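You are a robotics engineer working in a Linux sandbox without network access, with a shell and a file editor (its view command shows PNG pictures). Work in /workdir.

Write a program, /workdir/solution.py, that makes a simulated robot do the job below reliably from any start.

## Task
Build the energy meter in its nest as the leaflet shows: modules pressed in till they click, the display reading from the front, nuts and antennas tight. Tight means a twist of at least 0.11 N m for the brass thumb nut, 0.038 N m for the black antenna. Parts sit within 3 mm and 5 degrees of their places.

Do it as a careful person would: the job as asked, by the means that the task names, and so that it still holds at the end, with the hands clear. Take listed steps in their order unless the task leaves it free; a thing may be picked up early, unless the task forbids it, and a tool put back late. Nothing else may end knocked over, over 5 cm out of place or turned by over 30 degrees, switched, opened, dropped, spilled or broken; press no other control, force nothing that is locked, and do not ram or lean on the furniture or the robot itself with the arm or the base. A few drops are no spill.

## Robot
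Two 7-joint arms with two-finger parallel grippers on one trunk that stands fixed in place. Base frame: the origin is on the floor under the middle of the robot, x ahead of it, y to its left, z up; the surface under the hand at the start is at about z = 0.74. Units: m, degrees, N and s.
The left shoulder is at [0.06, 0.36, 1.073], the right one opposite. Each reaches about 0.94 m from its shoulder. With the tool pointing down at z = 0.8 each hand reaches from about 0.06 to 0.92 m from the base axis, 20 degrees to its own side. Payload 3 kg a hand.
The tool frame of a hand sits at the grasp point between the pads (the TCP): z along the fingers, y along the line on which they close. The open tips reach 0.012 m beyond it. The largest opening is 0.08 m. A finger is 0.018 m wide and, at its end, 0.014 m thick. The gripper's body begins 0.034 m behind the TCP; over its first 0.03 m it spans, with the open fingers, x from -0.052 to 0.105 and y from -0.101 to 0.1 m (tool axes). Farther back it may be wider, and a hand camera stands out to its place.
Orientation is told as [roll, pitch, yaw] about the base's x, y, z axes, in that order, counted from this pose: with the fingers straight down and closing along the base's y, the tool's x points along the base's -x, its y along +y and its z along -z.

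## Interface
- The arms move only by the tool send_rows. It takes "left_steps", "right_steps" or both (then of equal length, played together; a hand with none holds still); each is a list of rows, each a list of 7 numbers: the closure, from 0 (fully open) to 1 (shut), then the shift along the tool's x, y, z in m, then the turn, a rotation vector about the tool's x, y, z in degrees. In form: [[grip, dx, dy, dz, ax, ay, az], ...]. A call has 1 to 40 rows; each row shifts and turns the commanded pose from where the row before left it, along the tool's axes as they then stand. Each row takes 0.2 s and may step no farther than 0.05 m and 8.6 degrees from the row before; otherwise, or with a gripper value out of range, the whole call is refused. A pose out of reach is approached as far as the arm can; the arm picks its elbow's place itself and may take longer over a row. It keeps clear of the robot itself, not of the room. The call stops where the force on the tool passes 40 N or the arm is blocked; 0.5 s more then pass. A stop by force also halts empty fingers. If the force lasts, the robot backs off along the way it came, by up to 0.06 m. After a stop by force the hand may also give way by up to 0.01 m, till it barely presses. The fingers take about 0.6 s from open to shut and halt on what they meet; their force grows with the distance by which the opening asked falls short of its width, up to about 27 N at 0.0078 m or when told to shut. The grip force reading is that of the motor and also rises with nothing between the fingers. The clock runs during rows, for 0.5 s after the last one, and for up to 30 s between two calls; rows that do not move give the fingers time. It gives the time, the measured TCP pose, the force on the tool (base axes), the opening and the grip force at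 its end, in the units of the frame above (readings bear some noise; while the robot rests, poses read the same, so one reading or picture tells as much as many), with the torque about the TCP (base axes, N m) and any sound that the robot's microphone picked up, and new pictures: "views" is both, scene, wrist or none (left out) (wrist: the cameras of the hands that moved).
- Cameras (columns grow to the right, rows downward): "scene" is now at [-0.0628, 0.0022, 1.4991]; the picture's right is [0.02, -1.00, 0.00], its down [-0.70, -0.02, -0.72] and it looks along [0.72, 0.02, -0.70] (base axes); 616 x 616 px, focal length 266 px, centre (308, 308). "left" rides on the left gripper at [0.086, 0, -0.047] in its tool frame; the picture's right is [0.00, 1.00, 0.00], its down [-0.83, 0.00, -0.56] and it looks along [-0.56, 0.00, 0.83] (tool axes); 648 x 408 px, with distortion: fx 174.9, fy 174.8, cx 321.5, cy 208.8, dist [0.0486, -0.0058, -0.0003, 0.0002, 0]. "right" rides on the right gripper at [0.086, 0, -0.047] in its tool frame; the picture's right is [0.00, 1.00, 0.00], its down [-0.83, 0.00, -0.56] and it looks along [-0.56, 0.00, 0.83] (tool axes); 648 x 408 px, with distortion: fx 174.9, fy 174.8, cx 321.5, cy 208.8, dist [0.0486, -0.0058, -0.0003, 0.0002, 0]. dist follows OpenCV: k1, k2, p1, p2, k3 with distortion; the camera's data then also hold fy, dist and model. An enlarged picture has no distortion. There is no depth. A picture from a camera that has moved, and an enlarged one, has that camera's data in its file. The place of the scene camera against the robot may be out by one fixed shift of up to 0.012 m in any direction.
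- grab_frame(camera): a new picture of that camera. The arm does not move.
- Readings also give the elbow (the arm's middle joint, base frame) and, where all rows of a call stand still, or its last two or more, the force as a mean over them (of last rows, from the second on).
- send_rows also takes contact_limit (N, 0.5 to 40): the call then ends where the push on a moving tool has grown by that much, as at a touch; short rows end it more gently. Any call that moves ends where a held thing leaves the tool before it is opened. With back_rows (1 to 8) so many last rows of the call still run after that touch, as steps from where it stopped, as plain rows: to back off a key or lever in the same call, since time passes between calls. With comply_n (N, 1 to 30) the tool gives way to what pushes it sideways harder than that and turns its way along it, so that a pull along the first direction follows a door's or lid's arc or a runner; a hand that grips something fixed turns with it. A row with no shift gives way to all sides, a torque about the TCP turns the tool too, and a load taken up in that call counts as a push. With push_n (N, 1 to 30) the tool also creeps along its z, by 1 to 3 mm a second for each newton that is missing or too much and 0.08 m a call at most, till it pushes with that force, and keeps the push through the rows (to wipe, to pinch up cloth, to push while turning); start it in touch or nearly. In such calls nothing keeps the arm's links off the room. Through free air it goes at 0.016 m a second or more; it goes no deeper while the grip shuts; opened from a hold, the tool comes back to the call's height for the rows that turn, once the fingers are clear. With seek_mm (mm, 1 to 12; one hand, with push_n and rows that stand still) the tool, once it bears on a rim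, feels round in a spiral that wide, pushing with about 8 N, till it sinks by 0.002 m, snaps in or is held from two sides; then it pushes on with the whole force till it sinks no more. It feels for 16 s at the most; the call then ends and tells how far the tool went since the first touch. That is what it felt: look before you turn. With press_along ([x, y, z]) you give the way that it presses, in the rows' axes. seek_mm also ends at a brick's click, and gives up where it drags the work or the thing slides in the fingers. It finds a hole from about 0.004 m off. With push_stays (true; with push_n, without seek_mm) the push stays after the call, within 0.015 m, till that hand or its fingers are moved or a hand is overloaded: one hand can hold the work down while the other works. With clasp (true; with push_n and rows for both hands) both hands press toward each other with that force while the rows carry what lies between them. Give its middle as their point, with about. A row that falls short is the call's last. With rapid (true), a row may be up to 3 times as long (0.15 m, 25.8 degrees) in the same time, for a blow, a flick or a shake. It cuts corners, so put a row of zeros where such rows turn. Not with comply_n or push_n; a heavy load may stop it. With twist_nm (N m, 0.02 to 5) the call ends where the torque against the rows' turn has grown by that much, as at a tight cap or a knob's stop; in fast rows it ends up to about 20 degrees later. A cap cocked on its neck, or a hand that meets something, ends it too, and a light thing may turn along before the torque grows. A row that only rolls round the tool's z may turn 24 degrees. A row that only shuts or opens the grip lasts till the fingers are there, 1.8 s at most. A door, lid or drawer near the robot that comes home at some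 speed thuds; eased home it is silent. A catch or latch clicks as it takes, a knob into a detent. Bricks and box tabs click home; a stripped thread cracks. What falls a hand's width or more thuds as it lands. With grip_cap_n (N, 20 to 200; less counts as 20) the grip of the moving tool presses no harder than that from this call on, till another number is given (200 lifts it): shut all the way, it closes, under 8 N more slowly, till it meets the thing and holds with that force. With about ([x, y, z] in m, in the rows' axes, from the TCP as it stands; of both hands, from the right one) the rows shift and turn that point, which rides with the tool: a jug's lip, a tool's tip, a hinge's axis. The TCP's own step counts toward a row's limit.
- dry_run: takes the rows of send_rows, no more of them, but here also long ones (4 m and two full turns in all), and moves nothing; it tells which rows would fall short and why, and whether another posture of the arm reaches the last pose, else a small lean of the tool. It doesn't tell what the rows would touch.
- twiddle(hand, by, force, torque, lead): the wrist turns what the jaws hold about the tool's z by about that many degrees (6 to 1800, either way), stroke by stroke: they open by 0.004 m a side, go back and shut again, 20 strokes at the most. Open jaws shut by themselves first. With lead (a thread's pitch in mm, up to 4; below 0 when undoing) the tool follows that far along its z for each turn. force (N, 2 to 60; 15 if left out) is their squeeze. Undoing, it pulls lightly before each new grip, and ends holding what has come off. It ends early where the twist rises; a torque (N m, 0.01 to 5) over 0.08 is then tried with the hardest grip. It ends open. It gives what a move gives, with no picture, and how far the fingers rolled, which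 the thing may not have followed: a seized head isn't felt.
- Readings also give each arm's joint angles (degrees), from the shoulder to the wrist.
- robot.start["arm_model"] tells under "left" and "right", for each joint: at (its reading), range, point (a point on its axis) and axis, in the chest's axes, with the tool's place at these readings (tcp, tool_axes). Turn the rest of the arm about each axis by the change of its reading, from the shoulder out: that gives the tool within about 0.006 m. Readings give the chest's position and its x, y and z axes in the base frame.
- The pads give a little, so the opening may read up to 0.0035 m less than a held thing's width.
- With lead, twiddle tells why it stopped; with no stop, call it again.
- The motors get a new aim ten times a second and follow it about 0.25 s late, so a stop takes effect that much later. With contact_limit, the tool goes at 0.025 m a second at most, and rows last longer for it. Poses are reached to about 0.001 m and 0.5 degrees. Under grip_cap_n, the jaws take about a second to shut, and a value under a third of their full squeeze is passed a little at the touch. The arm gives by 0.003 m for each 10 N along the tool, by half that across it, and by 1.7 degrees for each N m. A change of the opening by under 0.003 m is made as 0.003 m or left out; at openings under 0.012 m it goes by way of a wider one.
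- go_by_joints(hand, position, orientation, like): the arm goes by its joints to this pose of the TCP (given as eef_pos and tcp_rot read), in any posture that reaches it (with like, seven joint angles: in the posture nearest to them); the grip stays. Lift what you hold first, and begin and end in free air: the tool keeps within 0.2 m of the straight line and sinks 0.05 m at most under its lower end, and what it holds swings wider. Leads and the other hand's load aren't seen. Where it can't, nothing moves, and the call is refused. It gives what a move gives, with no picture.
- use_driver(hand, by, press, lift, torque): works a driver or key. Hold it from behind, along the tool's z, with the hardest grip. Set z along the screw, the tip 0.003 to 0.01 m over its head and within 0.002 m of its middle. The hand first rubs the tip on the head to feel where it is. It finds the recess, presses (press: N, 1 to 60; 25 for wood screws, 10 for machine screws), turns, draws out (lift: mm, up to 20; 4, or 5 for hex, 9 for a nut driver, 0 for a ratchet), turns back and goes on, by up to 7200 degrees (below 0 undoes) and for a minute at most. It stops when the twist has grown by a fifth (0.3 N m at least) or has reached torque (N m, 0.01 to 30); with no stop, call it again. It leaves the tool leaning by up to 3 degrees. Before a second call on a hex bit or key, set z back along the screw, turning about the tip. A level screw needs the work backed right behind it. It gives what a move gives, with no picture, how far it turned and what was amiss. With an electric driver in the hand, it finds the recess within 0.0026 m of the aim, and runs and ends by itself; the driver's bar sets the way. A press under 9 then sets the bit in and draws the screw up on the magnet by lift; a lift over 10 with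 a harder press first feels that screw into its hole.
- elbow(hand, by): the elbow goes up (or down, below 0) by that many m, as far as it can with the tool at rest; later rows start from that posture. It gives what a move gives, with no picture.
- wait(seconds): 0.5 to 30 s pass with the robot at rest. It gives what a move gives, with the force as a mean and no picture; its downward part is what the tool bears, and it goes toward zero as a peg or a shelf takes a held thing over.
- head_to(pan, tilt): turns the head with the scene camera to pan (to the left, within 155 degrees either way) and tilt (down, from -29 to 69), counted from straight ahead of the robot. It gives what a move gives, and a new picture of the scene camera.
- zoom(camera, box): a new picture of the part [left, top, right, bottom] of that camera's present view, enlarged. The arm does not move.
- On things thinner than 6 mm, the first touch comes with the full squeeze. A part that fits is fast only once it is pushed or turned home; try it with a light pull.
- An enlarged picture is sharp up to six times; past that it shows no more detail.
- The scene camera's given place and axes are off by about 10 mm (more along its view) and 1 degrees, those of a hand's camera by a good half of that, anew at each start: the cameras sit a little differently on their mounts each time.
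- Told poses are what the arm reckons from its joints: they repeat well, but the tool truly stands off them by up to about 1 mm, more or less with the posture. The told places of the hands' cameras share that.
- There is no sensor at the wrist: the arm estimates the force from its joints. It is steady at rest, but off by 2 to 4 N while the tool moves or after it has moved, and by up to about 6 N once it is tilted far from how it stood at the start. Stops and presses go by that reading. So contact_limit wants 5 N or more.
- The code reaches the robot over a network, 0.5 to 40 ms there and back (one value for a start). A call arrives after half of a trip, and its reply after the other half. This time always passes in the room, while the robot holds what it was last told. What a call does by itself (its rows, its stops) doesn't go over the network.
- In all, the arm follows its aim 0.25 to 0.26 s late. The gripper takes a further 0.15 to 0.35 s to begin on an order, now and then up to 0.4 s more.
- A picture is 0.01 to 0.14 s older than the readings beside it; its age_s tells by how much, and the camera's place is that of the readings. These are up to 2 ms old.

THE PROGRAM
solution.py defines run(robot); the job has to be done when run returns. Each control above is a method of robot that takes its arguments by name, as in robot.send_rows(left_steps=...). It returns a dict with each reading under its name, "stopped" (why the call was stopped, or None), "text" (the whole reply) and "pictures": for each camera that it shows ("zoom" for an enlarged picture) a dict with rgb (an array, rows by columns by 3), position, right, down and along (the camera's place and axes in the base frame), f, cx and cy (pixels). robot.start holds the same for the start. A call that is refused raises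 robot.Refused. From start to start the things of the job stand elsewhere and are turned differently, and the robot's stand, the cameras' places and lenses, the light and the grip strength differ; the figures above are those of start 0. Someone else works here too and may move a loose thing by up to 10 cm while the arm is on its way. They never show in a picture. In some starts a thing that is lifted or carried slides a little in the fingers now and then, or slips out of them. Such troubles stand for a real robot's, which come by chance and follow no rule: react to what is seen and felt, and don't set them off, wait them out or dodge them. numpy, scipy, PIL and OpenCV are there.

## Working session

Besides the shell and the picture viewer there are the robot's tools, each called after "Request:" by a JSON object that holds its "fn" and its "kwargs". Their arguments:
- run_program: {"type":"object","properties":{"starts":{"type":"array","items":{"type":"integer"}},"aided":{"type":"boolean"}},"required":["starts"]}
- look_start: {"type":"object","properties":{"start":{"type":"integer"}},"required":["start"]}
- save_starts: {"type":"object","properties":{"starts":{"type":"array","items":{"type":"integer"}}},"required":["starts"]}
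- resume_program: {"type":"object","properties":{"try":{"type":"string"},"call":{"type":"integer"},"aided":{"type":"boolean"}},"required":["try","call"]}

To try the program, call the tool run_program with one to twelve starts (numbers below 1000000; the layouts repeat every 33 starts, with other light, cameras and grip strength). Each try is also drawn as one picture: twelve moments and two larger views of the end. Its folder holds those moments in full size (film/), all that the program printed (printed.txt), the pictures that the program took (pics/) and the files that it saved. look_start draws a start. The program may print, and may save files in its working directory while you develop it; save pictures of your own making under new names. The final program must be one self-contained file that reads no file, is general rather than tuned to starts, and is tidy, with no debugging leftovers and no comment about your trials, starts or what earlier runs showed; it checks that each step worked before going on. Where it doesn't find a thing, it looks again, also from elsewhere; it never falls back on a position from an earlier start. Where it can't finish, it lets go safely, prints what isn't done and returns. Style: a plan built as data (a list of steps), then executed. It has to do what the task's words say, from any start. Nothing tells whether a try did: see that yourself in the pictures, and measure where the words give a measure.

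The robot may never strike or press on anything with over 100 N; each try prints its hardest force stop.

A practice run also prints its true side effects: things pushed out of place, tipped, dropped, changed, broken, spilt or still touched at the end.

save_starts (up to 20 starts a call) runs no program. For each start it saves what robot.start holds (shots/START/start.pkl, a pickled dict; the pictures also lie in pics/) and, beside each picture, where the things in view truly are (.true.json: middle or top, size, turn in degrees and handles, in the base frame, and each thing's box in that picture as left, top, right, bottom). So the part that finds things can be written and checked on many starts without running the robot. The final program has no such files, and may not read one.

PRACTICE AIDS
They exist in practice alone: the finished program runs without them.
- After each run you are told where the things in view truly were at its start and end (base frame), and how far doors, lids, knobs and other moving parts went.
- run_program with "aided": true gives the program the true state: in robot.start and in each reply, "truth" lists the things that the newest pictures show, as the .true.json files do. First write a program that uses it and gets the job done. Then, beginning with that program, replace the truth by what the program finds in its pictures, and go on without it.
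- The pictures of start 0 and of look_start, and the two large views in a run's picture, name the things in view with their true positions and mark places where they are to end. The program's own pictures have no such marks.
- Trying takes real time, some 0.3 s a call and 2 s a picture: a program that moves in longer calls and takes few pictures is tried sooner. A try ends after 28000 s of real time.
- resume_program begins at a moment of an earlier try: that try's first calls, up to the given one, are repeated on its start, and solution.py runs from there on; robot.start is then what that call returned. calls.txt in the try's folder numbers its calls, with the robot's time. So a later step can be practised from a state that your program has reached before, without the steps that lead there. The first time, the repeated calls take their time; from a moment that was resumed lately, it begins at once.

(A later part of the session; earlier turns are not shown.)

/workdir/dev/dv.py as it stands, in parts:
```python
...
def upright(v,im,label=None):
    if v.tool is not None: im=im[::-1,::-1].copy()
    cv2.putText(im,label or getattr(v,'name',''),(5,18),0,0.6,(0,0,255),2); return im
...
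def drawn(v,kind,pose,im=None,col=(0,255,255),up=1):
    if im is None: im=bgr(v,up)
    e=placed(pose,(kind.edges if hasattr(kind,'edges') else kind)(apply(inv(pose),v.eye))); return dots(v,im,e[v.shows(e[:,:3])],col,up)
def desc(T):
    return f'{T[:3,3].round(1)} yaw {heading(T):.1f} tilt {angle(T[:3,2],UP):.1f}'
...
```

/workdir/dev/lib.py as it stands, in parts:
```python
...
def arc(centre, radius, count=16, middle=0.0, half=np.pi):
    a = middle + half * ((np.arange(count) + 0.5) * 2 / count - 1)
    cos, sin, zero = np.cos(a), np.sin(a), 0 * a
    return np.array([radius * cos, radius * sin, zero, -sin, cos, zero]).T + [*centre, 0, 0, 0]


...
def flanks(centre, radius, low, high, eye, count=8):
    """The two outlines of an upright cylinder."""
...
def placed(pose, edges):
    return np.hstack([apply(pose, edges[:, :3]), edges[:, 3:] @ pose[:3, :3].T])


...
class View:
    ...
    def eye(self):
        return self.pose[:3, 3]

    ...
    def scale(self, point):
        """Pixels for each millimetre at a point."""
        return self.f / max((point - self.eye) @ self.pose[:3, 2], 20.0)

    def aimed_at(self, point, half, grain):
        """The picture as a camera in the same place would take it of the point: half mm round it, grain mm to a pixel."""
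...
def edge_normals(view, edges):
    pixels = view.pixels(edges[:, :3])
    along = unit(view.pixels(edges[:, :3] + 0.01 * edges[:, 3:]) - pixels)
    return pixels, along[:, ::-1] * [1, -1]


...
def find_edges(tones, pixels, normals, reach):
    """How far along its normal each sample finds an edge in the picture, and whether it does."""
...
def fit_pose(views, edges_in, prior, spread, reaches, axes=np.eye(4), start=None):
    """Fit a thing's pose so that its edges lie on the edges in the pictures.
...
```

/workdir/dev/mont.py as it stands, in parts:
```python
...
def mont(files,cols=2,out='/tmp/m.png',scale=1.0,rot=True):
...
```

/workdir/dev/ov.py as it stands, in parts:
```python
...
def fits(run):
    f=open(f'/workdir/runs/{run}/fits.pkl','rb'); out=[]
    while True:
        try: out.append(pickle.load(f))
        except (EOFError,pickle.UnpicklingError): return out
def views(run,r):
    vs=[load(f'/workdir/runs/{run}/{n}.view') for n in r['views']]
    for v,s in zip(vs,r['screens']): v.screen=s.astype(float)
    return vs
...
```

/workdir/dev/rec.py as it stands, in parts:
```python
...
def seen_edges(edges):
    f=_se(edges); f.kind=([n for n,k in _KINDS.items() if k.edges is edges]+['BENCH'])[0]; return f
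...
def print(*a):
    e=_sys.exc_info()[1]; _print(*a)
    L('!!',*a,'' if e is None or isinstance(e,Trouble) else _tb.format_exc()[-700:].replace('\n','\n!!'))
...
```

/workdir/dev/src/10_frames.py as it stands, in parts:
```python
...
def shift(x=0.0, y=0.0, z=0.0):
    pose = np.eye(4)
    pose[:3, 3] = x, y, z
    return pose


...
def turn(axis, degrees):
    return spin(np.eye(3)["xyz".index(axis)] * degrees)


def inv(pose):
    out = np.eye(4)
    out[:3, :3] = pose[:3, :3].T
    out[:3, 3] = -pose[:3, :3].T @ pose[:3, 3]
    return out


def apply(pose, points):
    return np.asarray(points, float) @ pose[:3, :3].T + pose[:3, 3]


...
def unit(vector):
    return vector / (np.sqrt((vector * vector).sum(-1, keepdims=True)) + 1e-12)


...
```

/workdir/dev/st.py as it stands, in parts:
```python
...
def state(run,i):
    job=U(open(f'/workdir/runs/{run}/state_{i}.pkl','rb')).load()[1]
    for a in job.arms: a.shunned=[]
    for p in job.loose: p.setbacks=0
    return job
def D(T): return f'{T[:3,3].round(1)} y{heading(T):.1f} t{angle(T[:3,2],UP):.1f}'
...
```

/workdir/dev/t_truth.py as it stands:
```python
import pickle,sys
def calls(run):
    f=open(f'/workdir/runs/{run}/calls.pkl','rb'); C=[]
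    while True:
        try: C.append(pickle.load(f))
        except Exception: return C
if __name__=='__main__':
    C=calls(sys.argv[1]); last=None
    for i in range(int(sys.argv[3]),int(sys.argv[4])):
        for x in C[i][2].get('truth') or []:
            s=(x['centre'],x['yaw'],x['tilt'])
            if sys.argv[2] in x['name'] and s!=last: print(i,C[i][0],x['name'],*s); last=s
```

View /tmp/m.png

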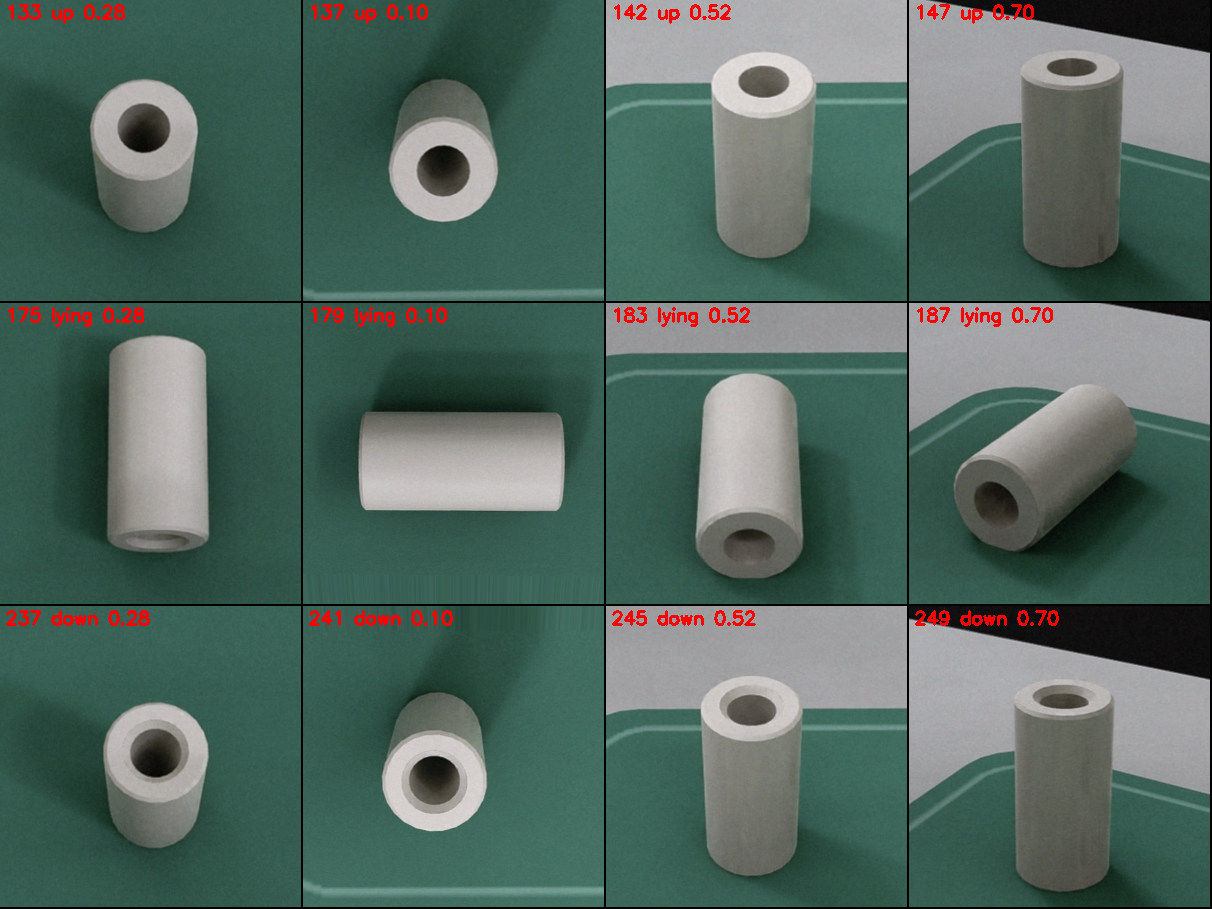

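```bash
cd /workdir/dev; ./lq 023_start13 1168 1800 "detect\|hold\|GOT\|dropped\|FOUND\|CYCLE" | sed 's/(\[715, -393, 760\], 125, 0), //; s/, (\[821.*//' | grep -B6 -A1 '!!' | head -90
```

```text
1263 locate spacer 0.15 [611.4 -61.8 752.8] y58.7 t90 
1276 locate spacer 0.24 [865.6 -84.2 745.2] y90.3 t90 
1280 locate spacer 0.24 [867.8 -83.9 745.2] y90.2 t90 
1280 plan 3s right [861.8 -84 756.4] [-179.1 39 0 ] > [431.4 117.2 757.6] [-60 24 -0] w 24 last False cost 6.6
1286 refine spacer 0.27 [865.8 -86.1 745.3] y88.6 t90 
1288  cl9 [860.5 -85.8 785.4] gap 30 r6 touch
1288 !! the fingers do not get down to the spacer 
1294 locate spacer 0.14 [867.9 -82.4 746.1] y90.6 t96 
1294 !! the spacer is not where it was seen 
1304 locate spacer 0.34 [866 -84.2 745.1] y92.9 t90 
1308 locate spacer 0.28 [865.7 -84.2 745.2] y93.4 t90 
1308 plan 2s right [858.9 -84.3 756 ] [0.9 -21 -0 ] > [367.6 121.1 757.6] [150 24 0] w 24 last False cost 8.6
1314 refine spacer 0.29 [863.5 -83.9 744.5] y91.1 t90 
1316  cl9 [857.1 -83.1 776.6] gap 30 r8 touch
1316 !! the fingers do not get down to the spacer 
1323 locate spacer 0.25 [871.6 -78.3 745.2] y173.2 t90 
--
1323 plan 0s left [871.6 -78.3 755.2] [-0 0 0] > [370 179.6 755.2] [-0 0 0] w 26.8 last True cost inf
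1323 plan 0s left [871.6 -78.3 755.2] [-0 0 0] > [370.1 -180.4 755.2] [105 0 0] w 26.8 last True cost inf
1323 plan 0s left [871.6 -78.3 755.2] [-0 0 0] > [490.1 -180.3 755.2] [-165 0 0] w 26.8 last True cost inf
1323 plan 0s left [871.6 -78.3 755.2] [-0 0 0] > [430.1 -180.3 755.2] [-165 0 0] w 26.8 last True cost inf
1323 plan 0s left [871.6 -78.3 755.2] [-0 0 0] > [430 119.7 755.2] [-0 0 0] w 26.8 last True cost inf
1323 plan 0s left [871.6 -78.3 755.2] [-0 0 0] > [370 119.6 755.2] [-0 0 0] w 26.8 last True cost inf
1323 !! no hand gets at the spacer 
1329 locate spacer 0.24 [873.7 -89.6 746.6] y-27.1 t81.5 
1329 plan 2s right [860.7 -89.8 754.9] [0.8 -20.5 0 ] > [418.3 119.7 755 ] [-0 -12 0] w 12 last False cost 8.9
1336 refine spacer 0.20 [873.2 -89.3 746.7] y-27.3 t81.4 
1336 !! the spacer has been moved 
1347 locate spacer 0.21 [709.9 25.1 769 ] y-2.5 t23.7 
1351 locate spacer 0.18 [870.6 -82.9 745.2] y90.7 t90 
1355 locate spacer 0.23 [719 -142.8 762.1] y90.1 t90 
1367 locate spacer 0.25 [666 23.4 762.1] y90.5 t90 
1370 locate spacer 0.25 [665.9 23.3 762.2] y-86.1 t90 
1370 plan 3s left [662.8 23.3 774.2] [-179.8 39 -0 ] > [429.9 119.5 757.6] [60 24 -0] w 24 last False cost 6.1
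1376 refine spacer 0.38 [665.2 23.8 762.2] y-89.5 t90 
1381 !! the spacer sits askew in the fingers 
1387  cl6 [367.4 175.4 767.7] gap 3.6 r9 touch
1393 locate spacer 0.21 [376.7 178.9 745.2] y133.2 t90 
1393 !! the spacer is not where it was seen 
1403 locate spacer 0.13 [412 211.1 745.2] y35 t90 
--
1413 locate spacer 0.21 [468 93.3 752.1] y-8.4 t12.2 
1425 locate spacer 0.21 [466.5 91.7 751.2] y0 t0 
1429 locate spacer 0.29 [530.3 87.6 745.2] y44.9 t90 
1433 locate spacer 0.27 [530.2 87.1 745.3] y-135.7 t90 
1433 plan 1s right [530.2 87.1 755.3] [44.2 0 0 ] > [370 119.6 755.2] [-0 -0 -0] w 12 last False cost 4.9
1439 refine spacer 0.23 [530.2 84.7 744.8] y43.9 t90 
1439 !! the spacer has been moved 
1449 locate spacer 0.21 [465.3 82.5 751.2] y-0 t0 
1453 locate spacer 0.13 [665.9 32.5 762.2] y89.7 t90 
1457 locate spacer 0.25 [493.8 57.2 745.2] y133.4 t90 
1460 locate spacer 0.24 [493.7 57.4 745.3] y134.2 t90 
1460 plan 1s right [493.7 57.4 755.3] [134 -0 -0] > [370 119.6 755.2] [-0 -0 0] w 12 last False cost 4.9
1466 refine spacer 0.33 [493.6 56.2 745.1] y134.4 t90 
1468  cl9 [494.2 56.1 765.6] gap 18 r11 touch
1468 !! the fingers do not get down to the spacer 
1475 locate spacer 0.23 [502 58.4 745.2] y-133.1 t90 
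1475 !! the spacer is not where it was seen 
1475 !! GAVE UP
1479 locate spacer 0.11 [862.4 -25.1 745.2] y74.8 t90 
1479 !! the spacer is not where it was seen 
1489 locate spacer 0.15 [869.8 -82.7 745.2] y-85 t90 
--
1699 refine spacer 0.69 [583.7 -114.4 759.9] y-0 t0 
1706 FORCED DROP spacer [598.7 -113.6 855.9] [-127.4 -0.1 0 ]
1712 TRUTH [([474, 87, 766], 14, 0), ([587, -115, 760], -96, 0)
1720 locate spacer 0.66 [586.6 -115.6 759.7] y-0 t0 
1723 locate spacer 0.65 [586.7 -115.6 759.7] y-0 t0 
1723 plan 0s left [586.7 -115.6 770.7] [-120 -0 0] > [716.1 19.8 785.6] [-165 0 0] w 12 last True cost 1.3
1728 !! TIME
```

```bash
cd /workdir/dev; ./lq 023_start3 100 1800 "detect\|hold\|GOT\|dropped\|CYCLE\|TRUTH\|refine\|locate\|plan\|  {}" | cut -c1-90 | paste - - - | column -t -s$'\t' | head -50
```

```text
bash: column: command not found
```

```bash
cd /workdir/dev; ./lq 023_start3 100 1800 "detect\|hold\|GOT\|dropped\|CYCLE\|TRUTH\|refine\|  {}\|FOUND" | sed 's/ antenna//; s/FORCED //' | cut -c1-100 | head -130 | grep -v "^[0-9]* plan.*last True" | awk '{ if ($2=="locate" && prev=="locate") next; prev=$2; print }'
```

```text
102  cl6 [479.7 432.6 796.7] gap 10 
108 locate 0.73 [477.6 429.6 777.9] y0 t0 
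121 DROP [509.8 356.1 910.5] [58.7 -0 0 ]
122  {} [517.5 337.9 910.4] gap 33.8 heard: thud
135 locate 0.06 [704.8 320.5 753.6] y-89 t90 
142 plan 1s left [484 388.3 757.7] [-32.9 35 0 ] > [297.9 76.9 757.4] [-150 35 0] w 11.8 last False 
158  cl6 [297.6 77.3 757.8] gap 10 r13 touch
167 locate 0.43 [319.7 91.7 745.7] y26.6 t90 
167 plan 0s right [323.2 93.7 756.5] [-149.9 -35 0 ] > [329.5 84.3 781.8] [-30 55 0] w 11.8 last Fal
184  cl6 [330.5 84.5 782.4] gap 9.6 
190 locate 0.65 [321 89.9 777.6] y-0 t0 
203 DROP [622.9 12 873.1] [-43.2 0.3 -0 ]
219 locate 0.76 [565.9 15.3 753.7] y0.7 t90 
222 plan 0s right [554 15.5 765.5] [180 37 0] > [390.1 -36.3 789.7] [150 -53 0] w 11.8 last False co
240  cl6 [391.3 -36.7 789.8] gap 9.6 
246 locate 0.66 [381.4 -31.9 777.5] y-0 t0 
259 DROP [458.8 -20.8 845.4] [75 -0.8 -1.4]
273 locate 0.67 [448 -21.1 777.6] y0 t0 
289 DROP [558.7 -1.5 858.7] [17.7 0.1 -0.1]
303 locate 0.63 [552.5 -2.1 785.6] y-0 t0 
319 DROP [657 9.8 872.7] [-37.6 5.6 -0.8]
333 locate 0.20 [687.4 33.8 759.3] y-138.3 t94.8 
439 plan 1s left [708.2 46.3 763.7] [29.3 0 0 ] > [450.7 -49.4 755.7] [-60 -0 0] w 11.8 last False c
455  cl6 [448.9 -48.1 755.1] gap 9.6 
461 locate 0.55 [436.8 -28.2 746 ] y120 t90 
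461 plan 0s left [438.7 -31.7 756.3] [119.5 -35 0 ] > [370.9 -35.6 781.8] [-150 55 -0] w 11.8 last F
479  cl6 [368.3 -37.1 784.1] gap 9.6 
485 locate 0.77 [374.8 -33.8 777.8] y0 t0 
498 DROP [434.3 -23.1 844.2] [-106.9 -0 0 ]
521 locate 0.75 [415 -26.2 777.8] y0 t0 
539 DROP [470.4 -17.8 844 ] [-90 1 -0]
562 locate 0.74 [432.9 -22.8 777.9] y0 t0 
579 DROP [571.6 1.6 863.1] [-94.4 0 -0.1]
593 locate 0.04 [729.6 316.2 758 ] y-89 t90 
630  cl6 [380.6 -29.5 810.8] gap 9.8 r13 touch
637 locate 0.74 [380.7 -30.9 777.9] y0 t0 
650 DROP [544.9 -2.3 860.7] [-95.1 0.1 -0.1]
664 locate 0.05 [724.1 327 758 ] y-102.2 t90 
693 DROP [656.5 9.9 872.4] [-90.8 0.1 -0.1]
707 locate 0.53 [659.3 -52.4 753.7] y165.6 t90 
710 plan 2s right [663.1 -53.5 765.4] [-14.8 35 0 ] > [441.9 -27.1 757.4] [60 35 -0] w 11.8 last Fal
729  cl6 [441.1 -26.9 758.6] gap 9.6 
735 locate 0.37 [436.3 -28.4 749.9] y43.4 t82.7 
735 plan 0s right [442.8 -14.2 759.5] [65.2 47.7 0 ] > [385.9 -33.9 794.3] [150 -35 0] w 11.8 last F
751 !! the sits askew in the fingers 
757  cl6 [386.2 -15.5 759.8] gap 9.2 r13 touch
763 locate 0.39 [382.5 -25.2 745.6] y-119.1 t90 
763 plan 0s right [384.5 -21.7 756.4] [-118.9 -35 0 ] > [389.2 -35.8 781.8] [-30 55 -0] w 11.8 last 
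781  cl6 [390.2 -36.3 788.5] gap 9.6 r10 touch
787 locate 0.67 [379.5 -31.8 777.6] y-0 t0 
800 DROP [516.8 -7.8 856.9] [-25.1 0.1 -0 ]
814 locate 0.62 [483.5 -14.6 777.6] y-0 t0 
830 DROP [546.5 -6.3 848.2] [72.3 -0.1 -0.1]
844 locate 0.59 [551.5 -5.3 785.5] y-0 t0 
860 DROP [619.2 8.8 870.6] [-29.3 1.1 -0.3]
874 locate 0.72 [565.3 9.1 753.6] y3.3 t90 
877 plan 0s right [553.3 8 765.5] [-176.1 37 0 ] > [390.1 -36.3 789.7] [150 -53 0] w 11.8 last False
895  cl6 [390.6 -36.7 790.2] gap 9.4 
901 locate 0.66 [382.8 -32.2 777.6] y-0 t0 
914 DROP [636.1 6.8 870.8] [-29.4 1.2 -0.4]
929 locate 0.66 [651.8 9 794.6] y-0 t0 
945 DROP [627 11 874.3] [-43.1 0.1 -0 ]
961 locate 0.49 [670.5 23.3 762.6] y20.8 t90 
964 plan 1s left [703.8 37.7 771.1] [-170.6 -33.6 -18.1] > [372.3 -34.8 814.3] [-150 55 -0] w 11.8 l
984  cl6 [372.4 -35 818.6] gap 8.8 r12 touch
990 locate 0.78 [380.7 -30.2 777.8] y0 t0 
1003 DROP [606.6 2.9 866.4] [-90.1 0.1 -0 ]
1019 locate 0.04 [728.9 309.8 758.1] y179.5 t90 
1049 DROP [624.6 10 872.6] [-37.3 1.2 -0.2]
1063 locate 0.41 [575.7 27.5 759.6] y-68.4 t100.2 
1067 plan 0s right [561.1 33.3 766.3] [158.5 45.3 0 ] > [387.4 -34.8 792.6] [150 -55 0] w 11.8 last 
1084  cl6 [389 -35.6 793.3] gap 9.6 
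1090 locate 0.66 [382.8 -32.3 777.5] y-0 t0 
1103 DROP [463 -20.5 846.2] [72.8 -0.1 -0 ]
1117 locate 0.02 [631 -6.6 762.7] y175.1 t90 
1148 DROP [528.2 -7.7 852 ] [-98.6 0 0 ]
1171 locate 0.71 [502.8 -13.6 777.8] y0 t0 
1188 DROP [583 -1.4 854.7] [-90.1 -0 -0 ]
1211 locate 0.68 [558.5 -6 785.9] y0 t0 
```

```bash
cd /workdir/dev; for n in 7 10; do echo == $n; ./lq 023_start$n 100 900 "detect\|hold\|GOT\|dropped\|FOUND\|CYCLE" | grep -B5 -A4 '!!' | head -60; done
```

```text
== 7
167 STEP 5 press transformer
171 locate transformer 0.71 [758 14.1 754.6] y-102.8 t90 
176 refine transformer 0.47 [758.1 14 755.1] y-107.5 t90 
176 plan 4s left [756.6 14.3 765 ] [167.5 12 -0 ] > [318.5 -100.6 756.4] [-150 12 -0] w 19 last False cost 5.3
183 refine transformer 0.00 [758.2 13.9 755.1] y-107.5 t90 
183 !! press transformer: the transformer has been moved 
194 locate transformer 0.66 [714.8 -21.9 754.6] y133.3 t90 
197 locate transformer 0.72 [714.8 -22.1 754.7] y124.6 t90 
201 refine transformer 0.51 [715 -22 755] y149.3 t90 
201 plan 1s left [717.1 -10.5 764.7] [-100.6 -35 0 ] > [329.4 80.1 760.8] [-0 55 -0] w 20 last False cost 4
--
332 pushed [643.4 137.4 786.4] [0.2 -0.1 1.9] True
334 STEP 7 press transformer
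341 locate transformer 0.47 [537.7 -217.8 746.6] y141 t90 
347 refine transformer 0.36 [537.5 -219.7 746.9] y151.5 t90 
353 refine transformer 0.23 [535.8 -216.3 747.3] y126.6 t90 
353 !! press transformer: the transformer has been moved 
363 locate transformer 0.30 [535.4 -219.6 751.4] y40.2 t81.4 
366 locate transformer 0.32 [535.5 -220.1 749.6] y48.1 t90 
370 refine transformer 0.22 [537.8 -219.1 749.7] y48.5 t90 
370 !! press transformer: the transformer has been moved 
380 locate transformer 0.10 [534.2 -217.8 746.6] y19.2 t90 
434 !! press transformer: no transformer is to be seen 
449 locate transformer 0.24 [538.8 -215.7 752.5] y47.1 t22.7 
453 locate transformer 0.35 [536.8 -217 751.3] y87.6 t70 
458 refine transformer 0.74 [535.5 -216.9 752.4] y88.7 t110 
462 refine transformer 0.52 [537 -216.9 752 ] y88.7 t109.9 
== 10
224 plan 1s left [313.7 93.1 758.3] [-119.6 53 0 ] > [327.8 96.2 759 ] [150 -37 0] w 14 last False cost 3.4
233 refine transformer 0.57 [318.4 101.7 750.3] y150.7 t90 
244  cl6 [327.5 96.2 760.7] gap 13.1 r12 touch
251  go_by_joints {'hand': 'left', 'position': [0.52, 0.2, 1.05], 'orientation': [0, 0, 0], 'like': [19, -10, 0, 133, 0, 55, 19]} [520.3 200.3 1049.7]
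257 locate transformer 0.01 [295.4 76.8 751.2] y41.3 t110.3 
257 !! press transformer: the transformer is not where it was seen 
269 locate transformer 0.60 [409.3 133.3 749.2] y56.8 t0 
274 locate transformer 0.55 [804.9 -8.8 749 ] y-4.2 t0 
274 plan 1s right [802.1 -8.6 758.4] [175.8 24 0 ] > [322.6 -79.4 758.3] [0 24 -0] w 20 last False cost 2.8
280 refine transformer 0.52 [805.5 -7.9 750 ] y-3.9 t0 
--
382 plan 0s left [902.9 -261.8 757.4] [-0 0 0] > [319.7 -79.4 757.4] [105 0 0] w 27.5 last True cost inf
382 plan 0s left [902.9 -261.8 757.4] [-0 0 0] > [319.5 -199.4 757.4] [-0 0 0] w 27.5 last True cost inf
382 plan 0s left [902.9 -261.8 757.4] [-0 0 0] > [379.7 -79.5 757.4] [-165 0 0] w 27.5 last True cost inf
382 plan 0s left [902.9 -261.8 757.4] [-0 0 0] > [379.6 -139.5 757.4] [-0 0 0] w 27.5 last True cost inf
382 plan 0s left [902.9 -261.8 757.4] [-0 0 0] > [439.7 -79.7 757.4] [-165 0 0] w 27.5 last True cost inf
382 !! press transformer: no hand gets at the transformer 
388 locate transformer 0.64 [902.7 -261.9 746.4] y157 t90 
388 plan 0s left [893.4 -271 746.4] [157 90 67.5] > [645 13.8 785.3] [-90.1 -0 0 ] w 20 last True cost inf
388 plan 0s left [893.4 -271 746.4] [157 90 67.5] > [645 13.8 785.3] [-90.1 -0 0 ] w 20 last True cost inf
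388 plan 0s left [902.7 -261.9 757.4] [-0 0 0] > [319.6 -139.4 757.4] [-0 0 0] w 27.5 last True cost inf
388 plan 0s left [902.7 -261.9 757.4] [-0 0 0] > [319.7 -79.4 757.4] [105 0 0] w 27.5 last True cost inf
388 plan 0s left [902.7 -261.9 757.4] [-0 0 0] > [319.5 -199.4 757.4] [-0 0 0] w 27.5 last True cost inf
388 plan 0s left [902.7 -261.9 757.4] [-0 0 0] > [379.7 -79.5 757.4] [-165 0 0] w 27.5 last True cost inf
388 plan 0s left [902.7 -261.9 757.4] [-0 0 0] > [379.6 -139.5 757.4] [-0 0 0] w 27.5 last True cost inf
388 plan 0s left [902.7 -261.9 757.4] [-0 0 0] > [439.7 -79.7 757.4] [-165 0 0] w 27.5 last True cost inf
388 !! press transformer: no hand gets at the transformer 
395 locate transformer 0.51 [904.5 -262.1 746.7] y-109.3 t90 
395 plan 0s left [895.2 -271.2 746.7] [-109.3 90 -26.3] > [645 13.8 785.3] [-90.1 -0 0 ] w 20 last True cost inf
395 plan 0s left [895.2 -271.2 746.7] [-109.3 90 -26.3] > [645 13.8 785.3] [-90.1 -0 0 ] w 20 last True cost inf
395 plan 0s left [904.5 -262.1 757.7] [-0 0 0] > [319.6 -139.4 757.4] [-0 0 0] w 27.5 last True cost inf
395 plan 0s left [904.5 -262.1 757.7] [-0 0 0] > [319.7 -79.4 757.4] [-0 0 0] w 27.5 last True cost inf
395 plan 0s left [904.5 -262.1 757.7] [-0 0 0] > [319.5 -199.4 757.4] [-0 0 0] w 27.5 last True cost inf
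395 plan 0s left [904.5 -262.1 757.7] [-0 0 0] > [379.7 -79.5 757.4] [-0 0 0] w 27.5 last True cost inf
395 plan 0s left [904.5 -262.1 757.7] [-0 0 0] > [379.6 -139.5 757.4] [-0 0 0] w 27.5 last True cost inf
395 plan 0s left [904.5 -262.1 757.7] [-0 0 0] > [439.7 -79.7 757.4] [15 0 0] w 27.5 last True cost inf
395 !! press transformer: no hand gets at the transformer 
401 locate transformer 0.28 [905.2 -262.1 750 ] y-3.9 t78.1 
401 plan 8s right [901.1 -261.8 762.7] [45.7 -11.9 13.6] > [439.7 -79.7 759.4] [30 0 0] w 20 last False cost 14
407 refine transformer 0.59 [901.4 -263.8 749.4] y-5.6 t102.1 
417  cl6 [439.4 -79.5 768 ] gap 18.7 r9 touch
```

```bash
cd /workdir/dev; ./p ov.py 023_start7,023_start10 6 230 341-370 449-462 376-407 TRANSFORMER; ./p t_truth.py 023_start10 transformer 370 410 | tail -8;  ./lq 023_start10 244 256 | head
```

```text
27
407 zoom blue transformer [0.646, 0.04, 0.773] -90.0 0
407 zoom blue transformer [0.646, 0.064, 0.773] -90.0 0
408 send_rows blue transformer [0.904, -0.26, 0.747] 45.0 90
408 send_rows blue transformer [0.646, 0.04, 0.773] -90.0 0
408 send_rows blue transformer [0.646, 0.064, 0.773] -90.0 0
409 send_rows blue transformer [0.904, -0.26, 0.747] 45.0 90
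409 send_rows blue transformer [0.646, 0.04, 0.773] -90.0 0
409 send_rows blue transformer [0.646, 0.064, 0.773] -90.0 0
244  cl6 [327.5 96.2 760.7] gap 13.1 r12 touch
251  go_by_joints {'hand': 'left', 'position': [0.52, 0.2, 1.05], 'orientation': [0, 0, 0], 'like': [19, -10, 0, 133, 0, 55, 19]} [520.3 200.3 1049.7]
```

View /tmp/m.png

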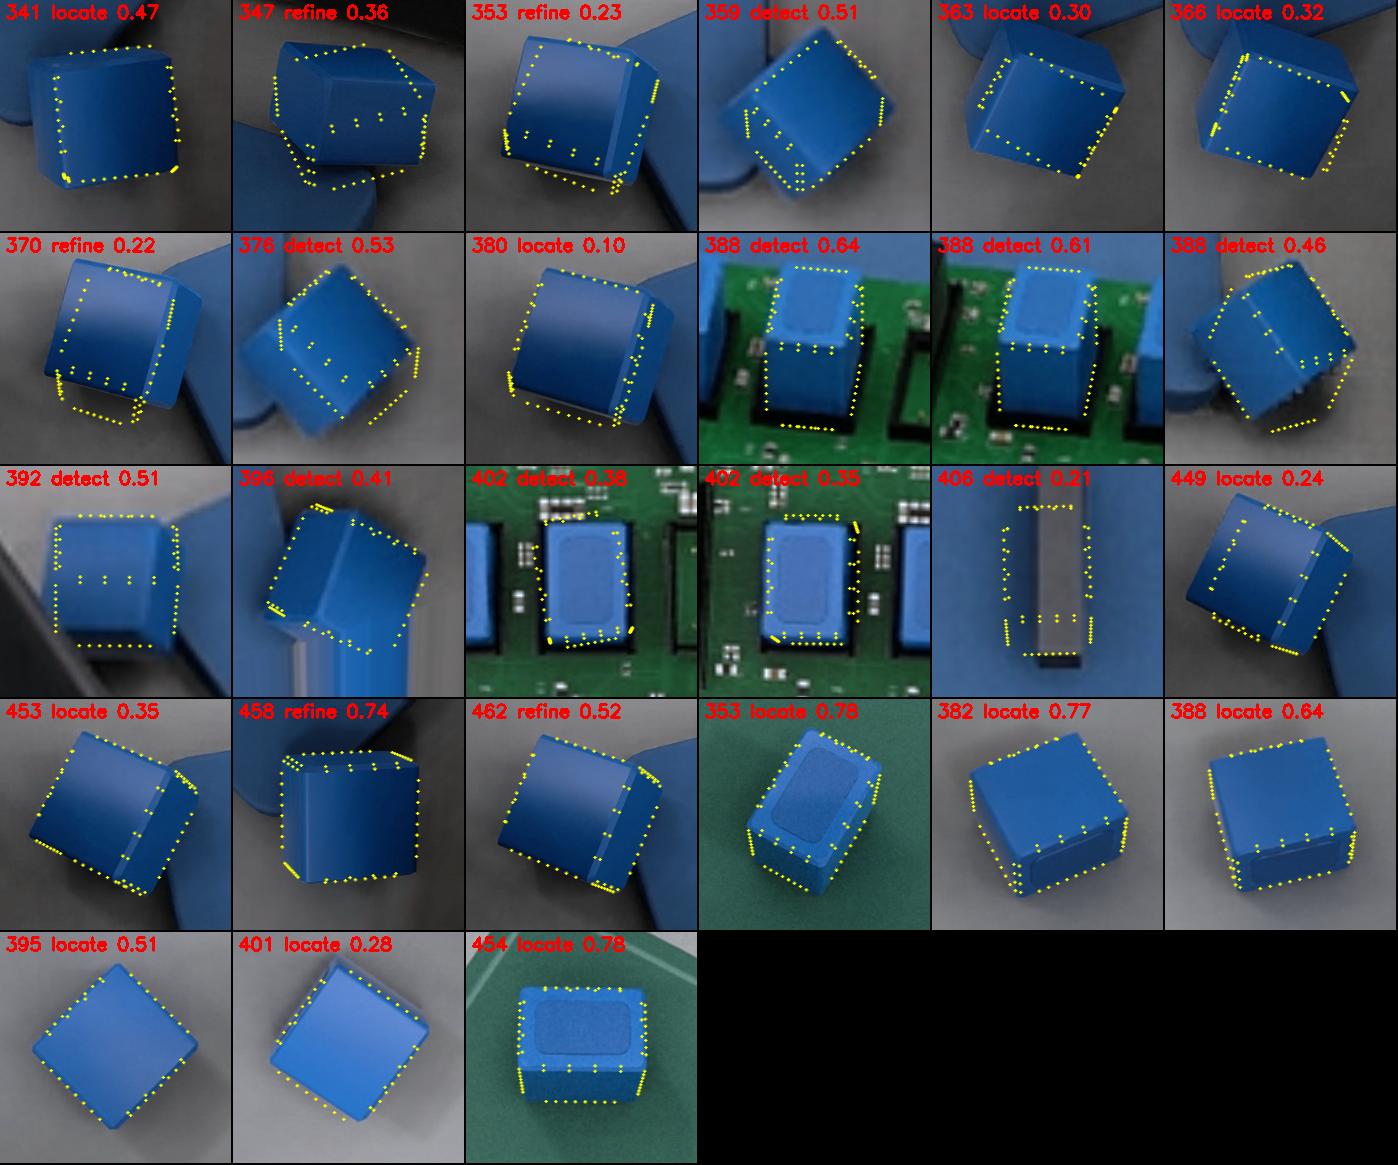

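```bash
cd /workdir/dev; cat t_w.py; ./p t_w.py 023_start10 7 TRANSFORMER 2>&1 | cut -c1-220 | head -40; ./p - <<'E'
from st import *
job=state('023_start10',7); print(D(job.bench),D(job.leaflet),job.arms[1].shoulder)
E
```

```text
from st import *
import sys
run,i,name=sys.argv[1:4]
job=state(run,int(i)); kind=KINDS[name]
print('bench',D(job.bench),'leaflet y',job.leaflet[1,3])
for p in job.loose: print('  ',p.kind.name,D(p.pose),'bench',apply(inv(job.bench),p.pose[:3,3]).round())
part=[p for p in job.loose if p.kind is kind][int(sys.argv[4]) if len(sys.argv)>4 else 0]
G=grasps_for(kind)
if kind.flat:
  for g,w in zip(G.poses,G.widths): print(DT(part.pose@g),end=''); why(job,part.pose@g,w,part)
else:
  tools=np.concatenate([squared(kind,part.pose)@a@G.poses for a in kind.alike]); W=np.tile(G.widths,len(kind.alike))
  ok=(tools[:,2,2]<-np.cos(np.radians(57)))&(abs(tools[:,2,1])<.56); tools,W=tools[ok],W[ok]
  s=np.min([a.strain(tools) for a in job.arms],0); ob=job.obstacles(part)
  cf=np.array([clearance((t@fingers(w+2*ROOM))[None],ob)[0] for t,w in zip(tools,W)]); ch=clearance(tools[:,None]@HAND,ob)
  m=np.minimum(np.minimum(cf-.9,(ch-2)/2),(1-s)*10)
  for k in np.argsort(-m)[:6]: print(DT(tools[k]),end=''); why(job,tools[k],W[k],part)
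bench [645.   39.8 739.4] y-0.1 t0.0 leaflet y -4.0
   logic board [655.  271.9 749. ] y-89.4 t0.0 bench [  9. 232.  10.]
   cover [492.4  66.4 759.8] y-55.7 t3.0 bench [-153.   26.   20.]
   transformer [ 896.6 -259.7  746.4] y41.7 t90.0 bench [ 252. -299.    7.]
   thumb nut [ 560.4 -270.7  753.9] y0.0 t0.0 bench [ -84. -311.   14.]
   thumb nut [ 560.4 -166.8  753.9] y0.0 t0.0 bench [ -84. -207.   14.]
   thumb nut [ 560.8 -218.8  753.9] y0.0 t0.0 bench [ -84. -259.   14.]
   thumb nut [ 561.6 -115.   753.9] y0.0 t0.0 bench [ -83. -155.   14.]
   antenna [476.5 381.3 778.1] y-105.2 t0.2 bench [-169.  341.   39.]
   antenna [ 474.3 -200.3  778. ] y135.2 t0.1 bench [-170. -241.   39.]
   display [ 665.  -150.2  753.9] y35.8 t0.0 bench [  20. -190.   15.]
   radio module [ 678.2 -214.4  753.6] y85.5 t0.0 bench [  34. -254.   14.]
   spacer [ 602.8 -289.5  759.4] y0.0 t0.0 bench [ -41. -329.   20.]
   spacer [ 535.6 -301.5  759.4] y0.0 t0.0 bench [-109. -342.   20.]
   spacer [ 664.6 -297.3  759.4] y0.0 t0.0 bench [  20. -337.   20.]
   spacer [ 579.2 -319.2  751.4] y0.0 t0.0 bench [ -65. -359.   12.]
[ 889.9 -265.7  753.4] [-138.3    0.    -0. ]    fingers 2.0 ob 0 [645.  40. 714.] [600. 900.  25.]    hand -0.0 ob 14 [ 745. -505.  780.] [248.5 155.5  40.5]  strain [1.29, 1.6]
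[ 892.1 -263.7  753.4] [-138.3    0.    -0. ]    fingers 2.0 ob 0 [645.  40. 714.] [600. 900.  25.]    hand -0.0 ob 14 [ 745. -505.  780.] [248.5 155.5  40.5]  strain [1.29, 1.59]
[ 894.3 -261.7  753.4] [-138.3    0.    -0. ]    fingers 2.0 ob 0 [645.  40. 714.] [600. 900.  25.]    hand -0.9 ob 18 [930.  35. 855.] [ 45.  209.  152.5]  strain [1.29, 1.59]
[ 896.6 -259.7  753.4] [-138.3    0.    -0. ]    fingers 2.0 ob 0 [645.  40. 714.] [600. 900.  25.]    hand -3.7 ob 18 [930.  35. 855.] [ 45.  209.  152.5]  strain [1.29, 1.58]
[ 889.9 -265.7  756.4] [-138.3    0.    -0. ]    fingers 5.0 ob 0 [645.  40. 714.] [600. 900.  25.]    hand -0.0 ob 14 [ 745. -505.  780.] [248.5 155.5  40.5]  strain [1.29, 1.6]
[ 902.6 -266.4  753.4] [-48.3  -0.   -0. ]    fingers 2.0 ob 0 [645.  40. 714.] [600. 900.  25.]    hand -0.0 ob 14 [ 745. -505.  780.] [248.5 155.5  40.5]  strain [1.29, 1.29]
[645.   39.8 739.4] y-0.1 t0.0 [176.  -4.   0.] y0.0 t27.0 [  60.1 -360.  1073.1]
```

```bash
cd /workdir/dev
cat > m9.py <<'E'
from ov import *
from scipy.optimize import minimize
def lathed(profile, rings, eye):
    out=[flanks((0,0),*c,eye,int(2+(c[2]-c[1])/2)) for c in profile]+[arc((0,0,z),r,int(8+1.5*r)) for r,z in rings]
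    edges=np.vstack(out); p=edges[:,None,:3]+unit(eye-edges[:,None,:3])*np.array([1,2,4,8,14])[:,None]
    r=np.hypot(p[...,0],p[...,1])
    return edges[~sum((r<R-0.3)&(p[...,2]>lo+0.1)&(p[...,2]<hi-0.1) for R,lo,hi in profile).any(1)]
run='023_start0'; R=[r for r in fits(run) if r['tag'] in('down','lying','up')]
G={t:[views(run,r)[0] for r in R if r['tag']==t] for t in ('down','lying','up')}
P={'down':shift(318,-191,746.3)@turn('y',180),'lying':shift(327,110,748.5)@turn('y',90),'up':shift(319,-71,746.3)}
for t in P:
  if t=='lying':
    P[t]=max((shift(327,110,748.5)@turn('z',a)@turn('y',90) for a in range(0,360,15)),key=lambda p:fit_pose(G[t],seen_edges(lambda e:lathed([(9.1,-3.5,6.5),(5.7,-6.5,-3.5)],[(8.7,6.5),(2.8,6.5),(8.7,-3.5),(5.5,-6.5)],e)),p,[3,3,3,5,5,5],(3,2,1,.6)).share)
def model(x):
    R,top,mid,bot,rc,rb,rr,ch=x
    return lambda e: lathed([(R,mid,top),(rc,bot,mid)],[(rr,top),(rb,top),(rr,mid),(rc-0.2,bot),(ch,bot)],e)
x=np.array([9.1,6.5,-3.5,-6.5,5.7,2.8,8.7,3.4])
def score(x,show=False):
    s=0; ims=[]
    for t in P:
        f=fit_pose(G[t],seen_edges(model(x)),P[t],[3,3,3,5,5,5],(2,1,.6,.4) if show else (.6,.4))
        if show: P[t]=f.pose; print(t,desc(f.pose),f.share)
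        for v in G[t]:
            q=fit_pose([v],seen_edges(model(x)),f.pose,[.3,.3,.3,.1,.1,.1],(.6,.4)).pose
            e=placed(q,model(x)(apply(inv(q),v.eye))); px,n=edge_normals(v,e); o,fd=find_edges(v.tones,px,n,0.4*v.scale(q[:3,3])); s+=np.mean(fd*np.exp(-(o/v.scale(q[:3,3])/0.15)**2))
            if show:
                p=v.aimed_at(q[:3,3],14,28/300); ims.append(upright(v,drawn(p,model(x),q)))
    if show: mont(ims,4,rot=False)
    return s/12
score(x,True)
for it in range(2):
  for i in (0,2,3,4,5,6,7):
    c=[x+np.eye(8)[i]*d for d in (-.45,-.3,-.15,0,.15,.3,.45)]; s=[score(y) for y in c]; x=c[int(np.argmax(s))]
  print(x,max(s))
score(x,True)
E
./p m9.py
```

```text
down [ 317.7 -190.4  745.7] yaw 180.0 tilt 179.4 0.7181208053691275
lying [327.3 110.9 747.8] yaw 9.9 tilt 92.2 0.6171003717472119
up [317.9 -71.3 746.5] yaw 0.0 tilt 0.2 0.9112149532710281
[ 9.25  6.5  -3.5  -6.65  5.85  2.8   8.55  3.55] 0.5989926046830961
[ 9.4   6.5  -3.65 -6.8   5.85  2.8   8.55  3.4 ] 0.6155039314480361
down [ 317.9 -190.3  745.5] yaw -180.0 tilt 179.2 0.6714285714285714
lying [326.6 111.  747.5] yaw 138.7 tilt 89.7 0.8134920634920635
up [317.9 -71.3 746.5] yaw 0.0 tilt 0.5 0.917098445595855
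```

View /tmp/m.png

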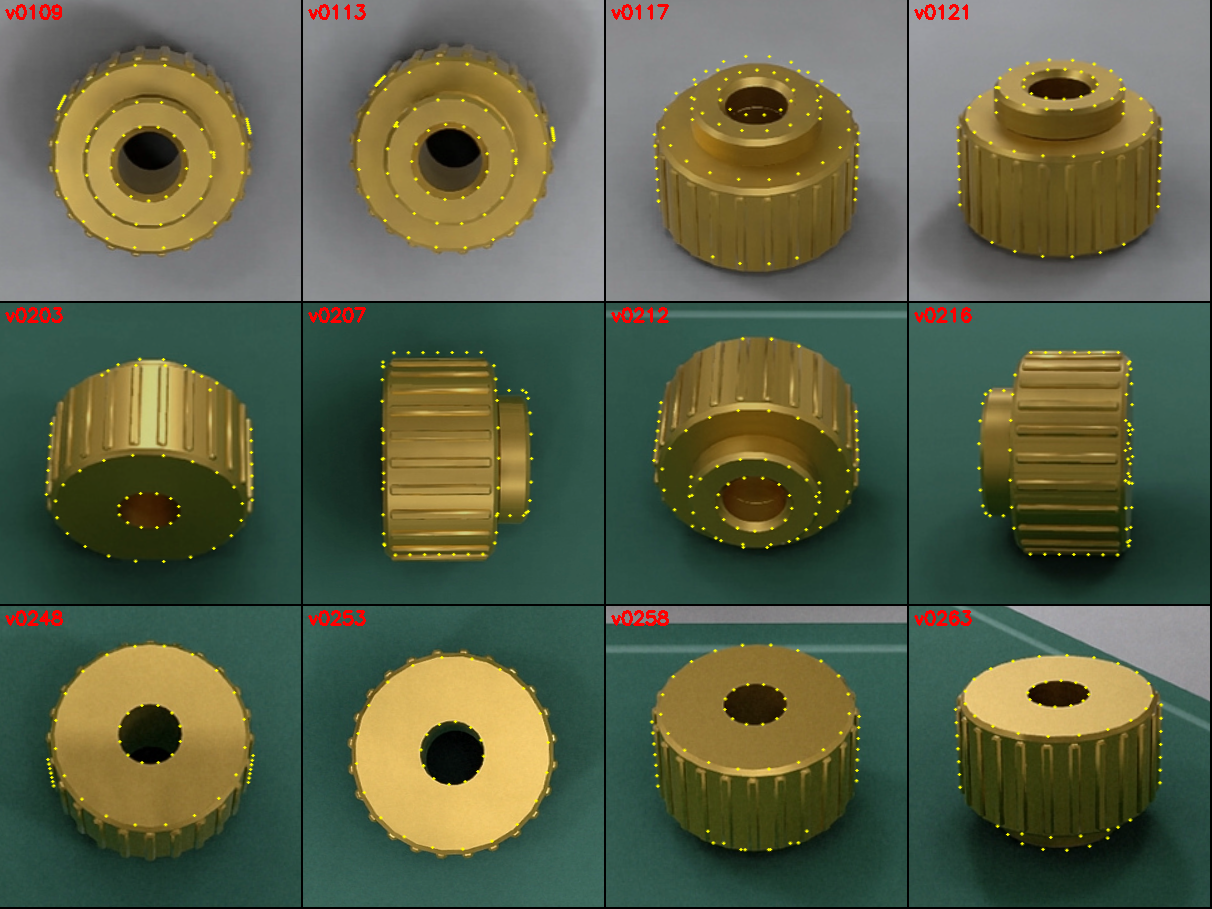

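```bash
cd /workdir/dev; grep "TRUTH\|DROP\|CYCLE" ../runs/023_start9/log.txt | cut -c1-200 | head -30; ls ../runs/023_start9/pics | sed -n '30,40p'; ls ../runs/023_start9/pics | wc -l; grep "TRUTH" ../runs/023_start12/log.txt | cut -c1-200 | sed -n '4,20p'
```

```text
 105  459s CYCLE 0 lay power board
 124  487s   FORCED DROP power board [671.5 129.  851.6] [-36.8  -0.4  -0.2]
 130  496s   TRUTH [([693.0, 182.0, 755.0], -30.0, 179), ([538.0, 300.0, 754.0], -84.0, 0)]
 130  496s CYCLE 1 lay power board
 688 1283s CYCLE 2 lay logic board
 705 1307s   FORCED DROP logic board [612.6 127.6 850.6] [-87.9   0.    0. ]
 711 1317s   TRUTH [([693.0, 182.0, 755.0], -30.0, 179), ([568.0, 136.0, 754.0], -85.0, 179)]
 711 1317s CYCLE 3 lay logic board
1268 2083s CYCLE 4 lay cover
1311 2147s   FORCED DROP cover [577.1  69.8 863.1] [120.    0.   -0.2]
1317 2157s   TRUTH [([548.0, 75.0, 760.0], -53.0, 16)]
1317 2157s CYCLE 5 lay cover
1345 2195s   FORCED DROP cover [573.4  68.4 857.7] [-63.3  -0.5 -11.4]
1351 2202s   TRUTH [([575.0, 70.0, 766.0], -62.0, 5)]
1351 2202s CYCLE 6 lay power board
1369 2218s CYCLE 7 lay power board
1387 2245s CYCLE 8 lay logic board
1405 2266s CYCLE 9 lay logic board
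1423 2284s CYCLE 10 lay cover
1452 2317s   FORCED DROP cover [577.2  68.7 865.1] [-63.6   1.5  -4.9]
1458 2324s   TRUTH [([574.0, 71.0, 766.0], -63.0, 5)]
1458 2324s CYCLE 11 lay cover
1484 2355s   FORCED DROP cover [576.8  69.  865.3] [-63.8   1.5  -4.7]
1490 2361s   TRUTH [([574.0, 69.0, 766.0], -63.0, 5)]
1490 2361s CYCLE 12 lay power board
1508 2372s CYCLE 13 lay power board
1526 2384s CYCLE 14 lay logic board
1544 2396s CYCLE 15 lay logic board
1562 2409s CYCLE 16 lay cover
1587 2441s   FORCED DROP cover [572.9  68.  857.1] [-63.    1.4  -5. ]
053_zoom.png
058_zoom.json
058_zoom.png
063_zoom.json
063_zoom.png
064_zoom.json
064_zoom.png
065_zoom.json
065_zoom.png
066_zoom.json
066_zoom.png
822
 569 1379s   TRUTH [([699.0, -6.0, 763.0], 124.0, 180)]
 596 1425s   TRUTH [([704.0, 50.0, 765.0], -93.0, 0), ([699.0, -6.0, 763.0], 124.0, 180), ([703.0, -130.0, 754.0], -14.0, 0)]
 653 1531s   TRUTH [([704.0, 50.0, 765.0], -93.0, 0), ([699.0, -6.0, 763.0], 124.0, 180), ([445.0, -125.0, 746.0], -66.0, 0)]
 705 1633s   TRUTH [([557.0, -9.0, 751.0], 122.0, 90), ([699.0, -6.0, 763.0], 124.0, 180), ([445.0, -125.0, 746.0], -66.0, 0)]
 760 1720s   TRUTH [([429.0, -69.0, 748.0], 29.0, 0), ([699.0, -6.0, 763.0], 124.0, 180), ([445.0, -125.0, 746.0], -66.0, 0)]
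1121 2406s   TRUTH [([430.0, -69.0, 748.0], 29.0, 0), ([430.0, -70.0, 776.0], -143.0, 90), ([646.0, -55.0, 754.0], -104.0, 0)]
1227 2579s   TRUTH [([431.0, -68.0, 748.0], 30.0, 0), ([430.0, -69.0, 776.0], -151.0, 90), ([539.0, -46.0, 746.0], -25.0, 0)]
1366 2813s   TRUTH [([503.0, -38.0, 748.0], -3.0, 0), ([351.0, -80.0, 746.0], -53.0, 0), ([539.0, -46.0, 746.0], -25.0, 0)]
```

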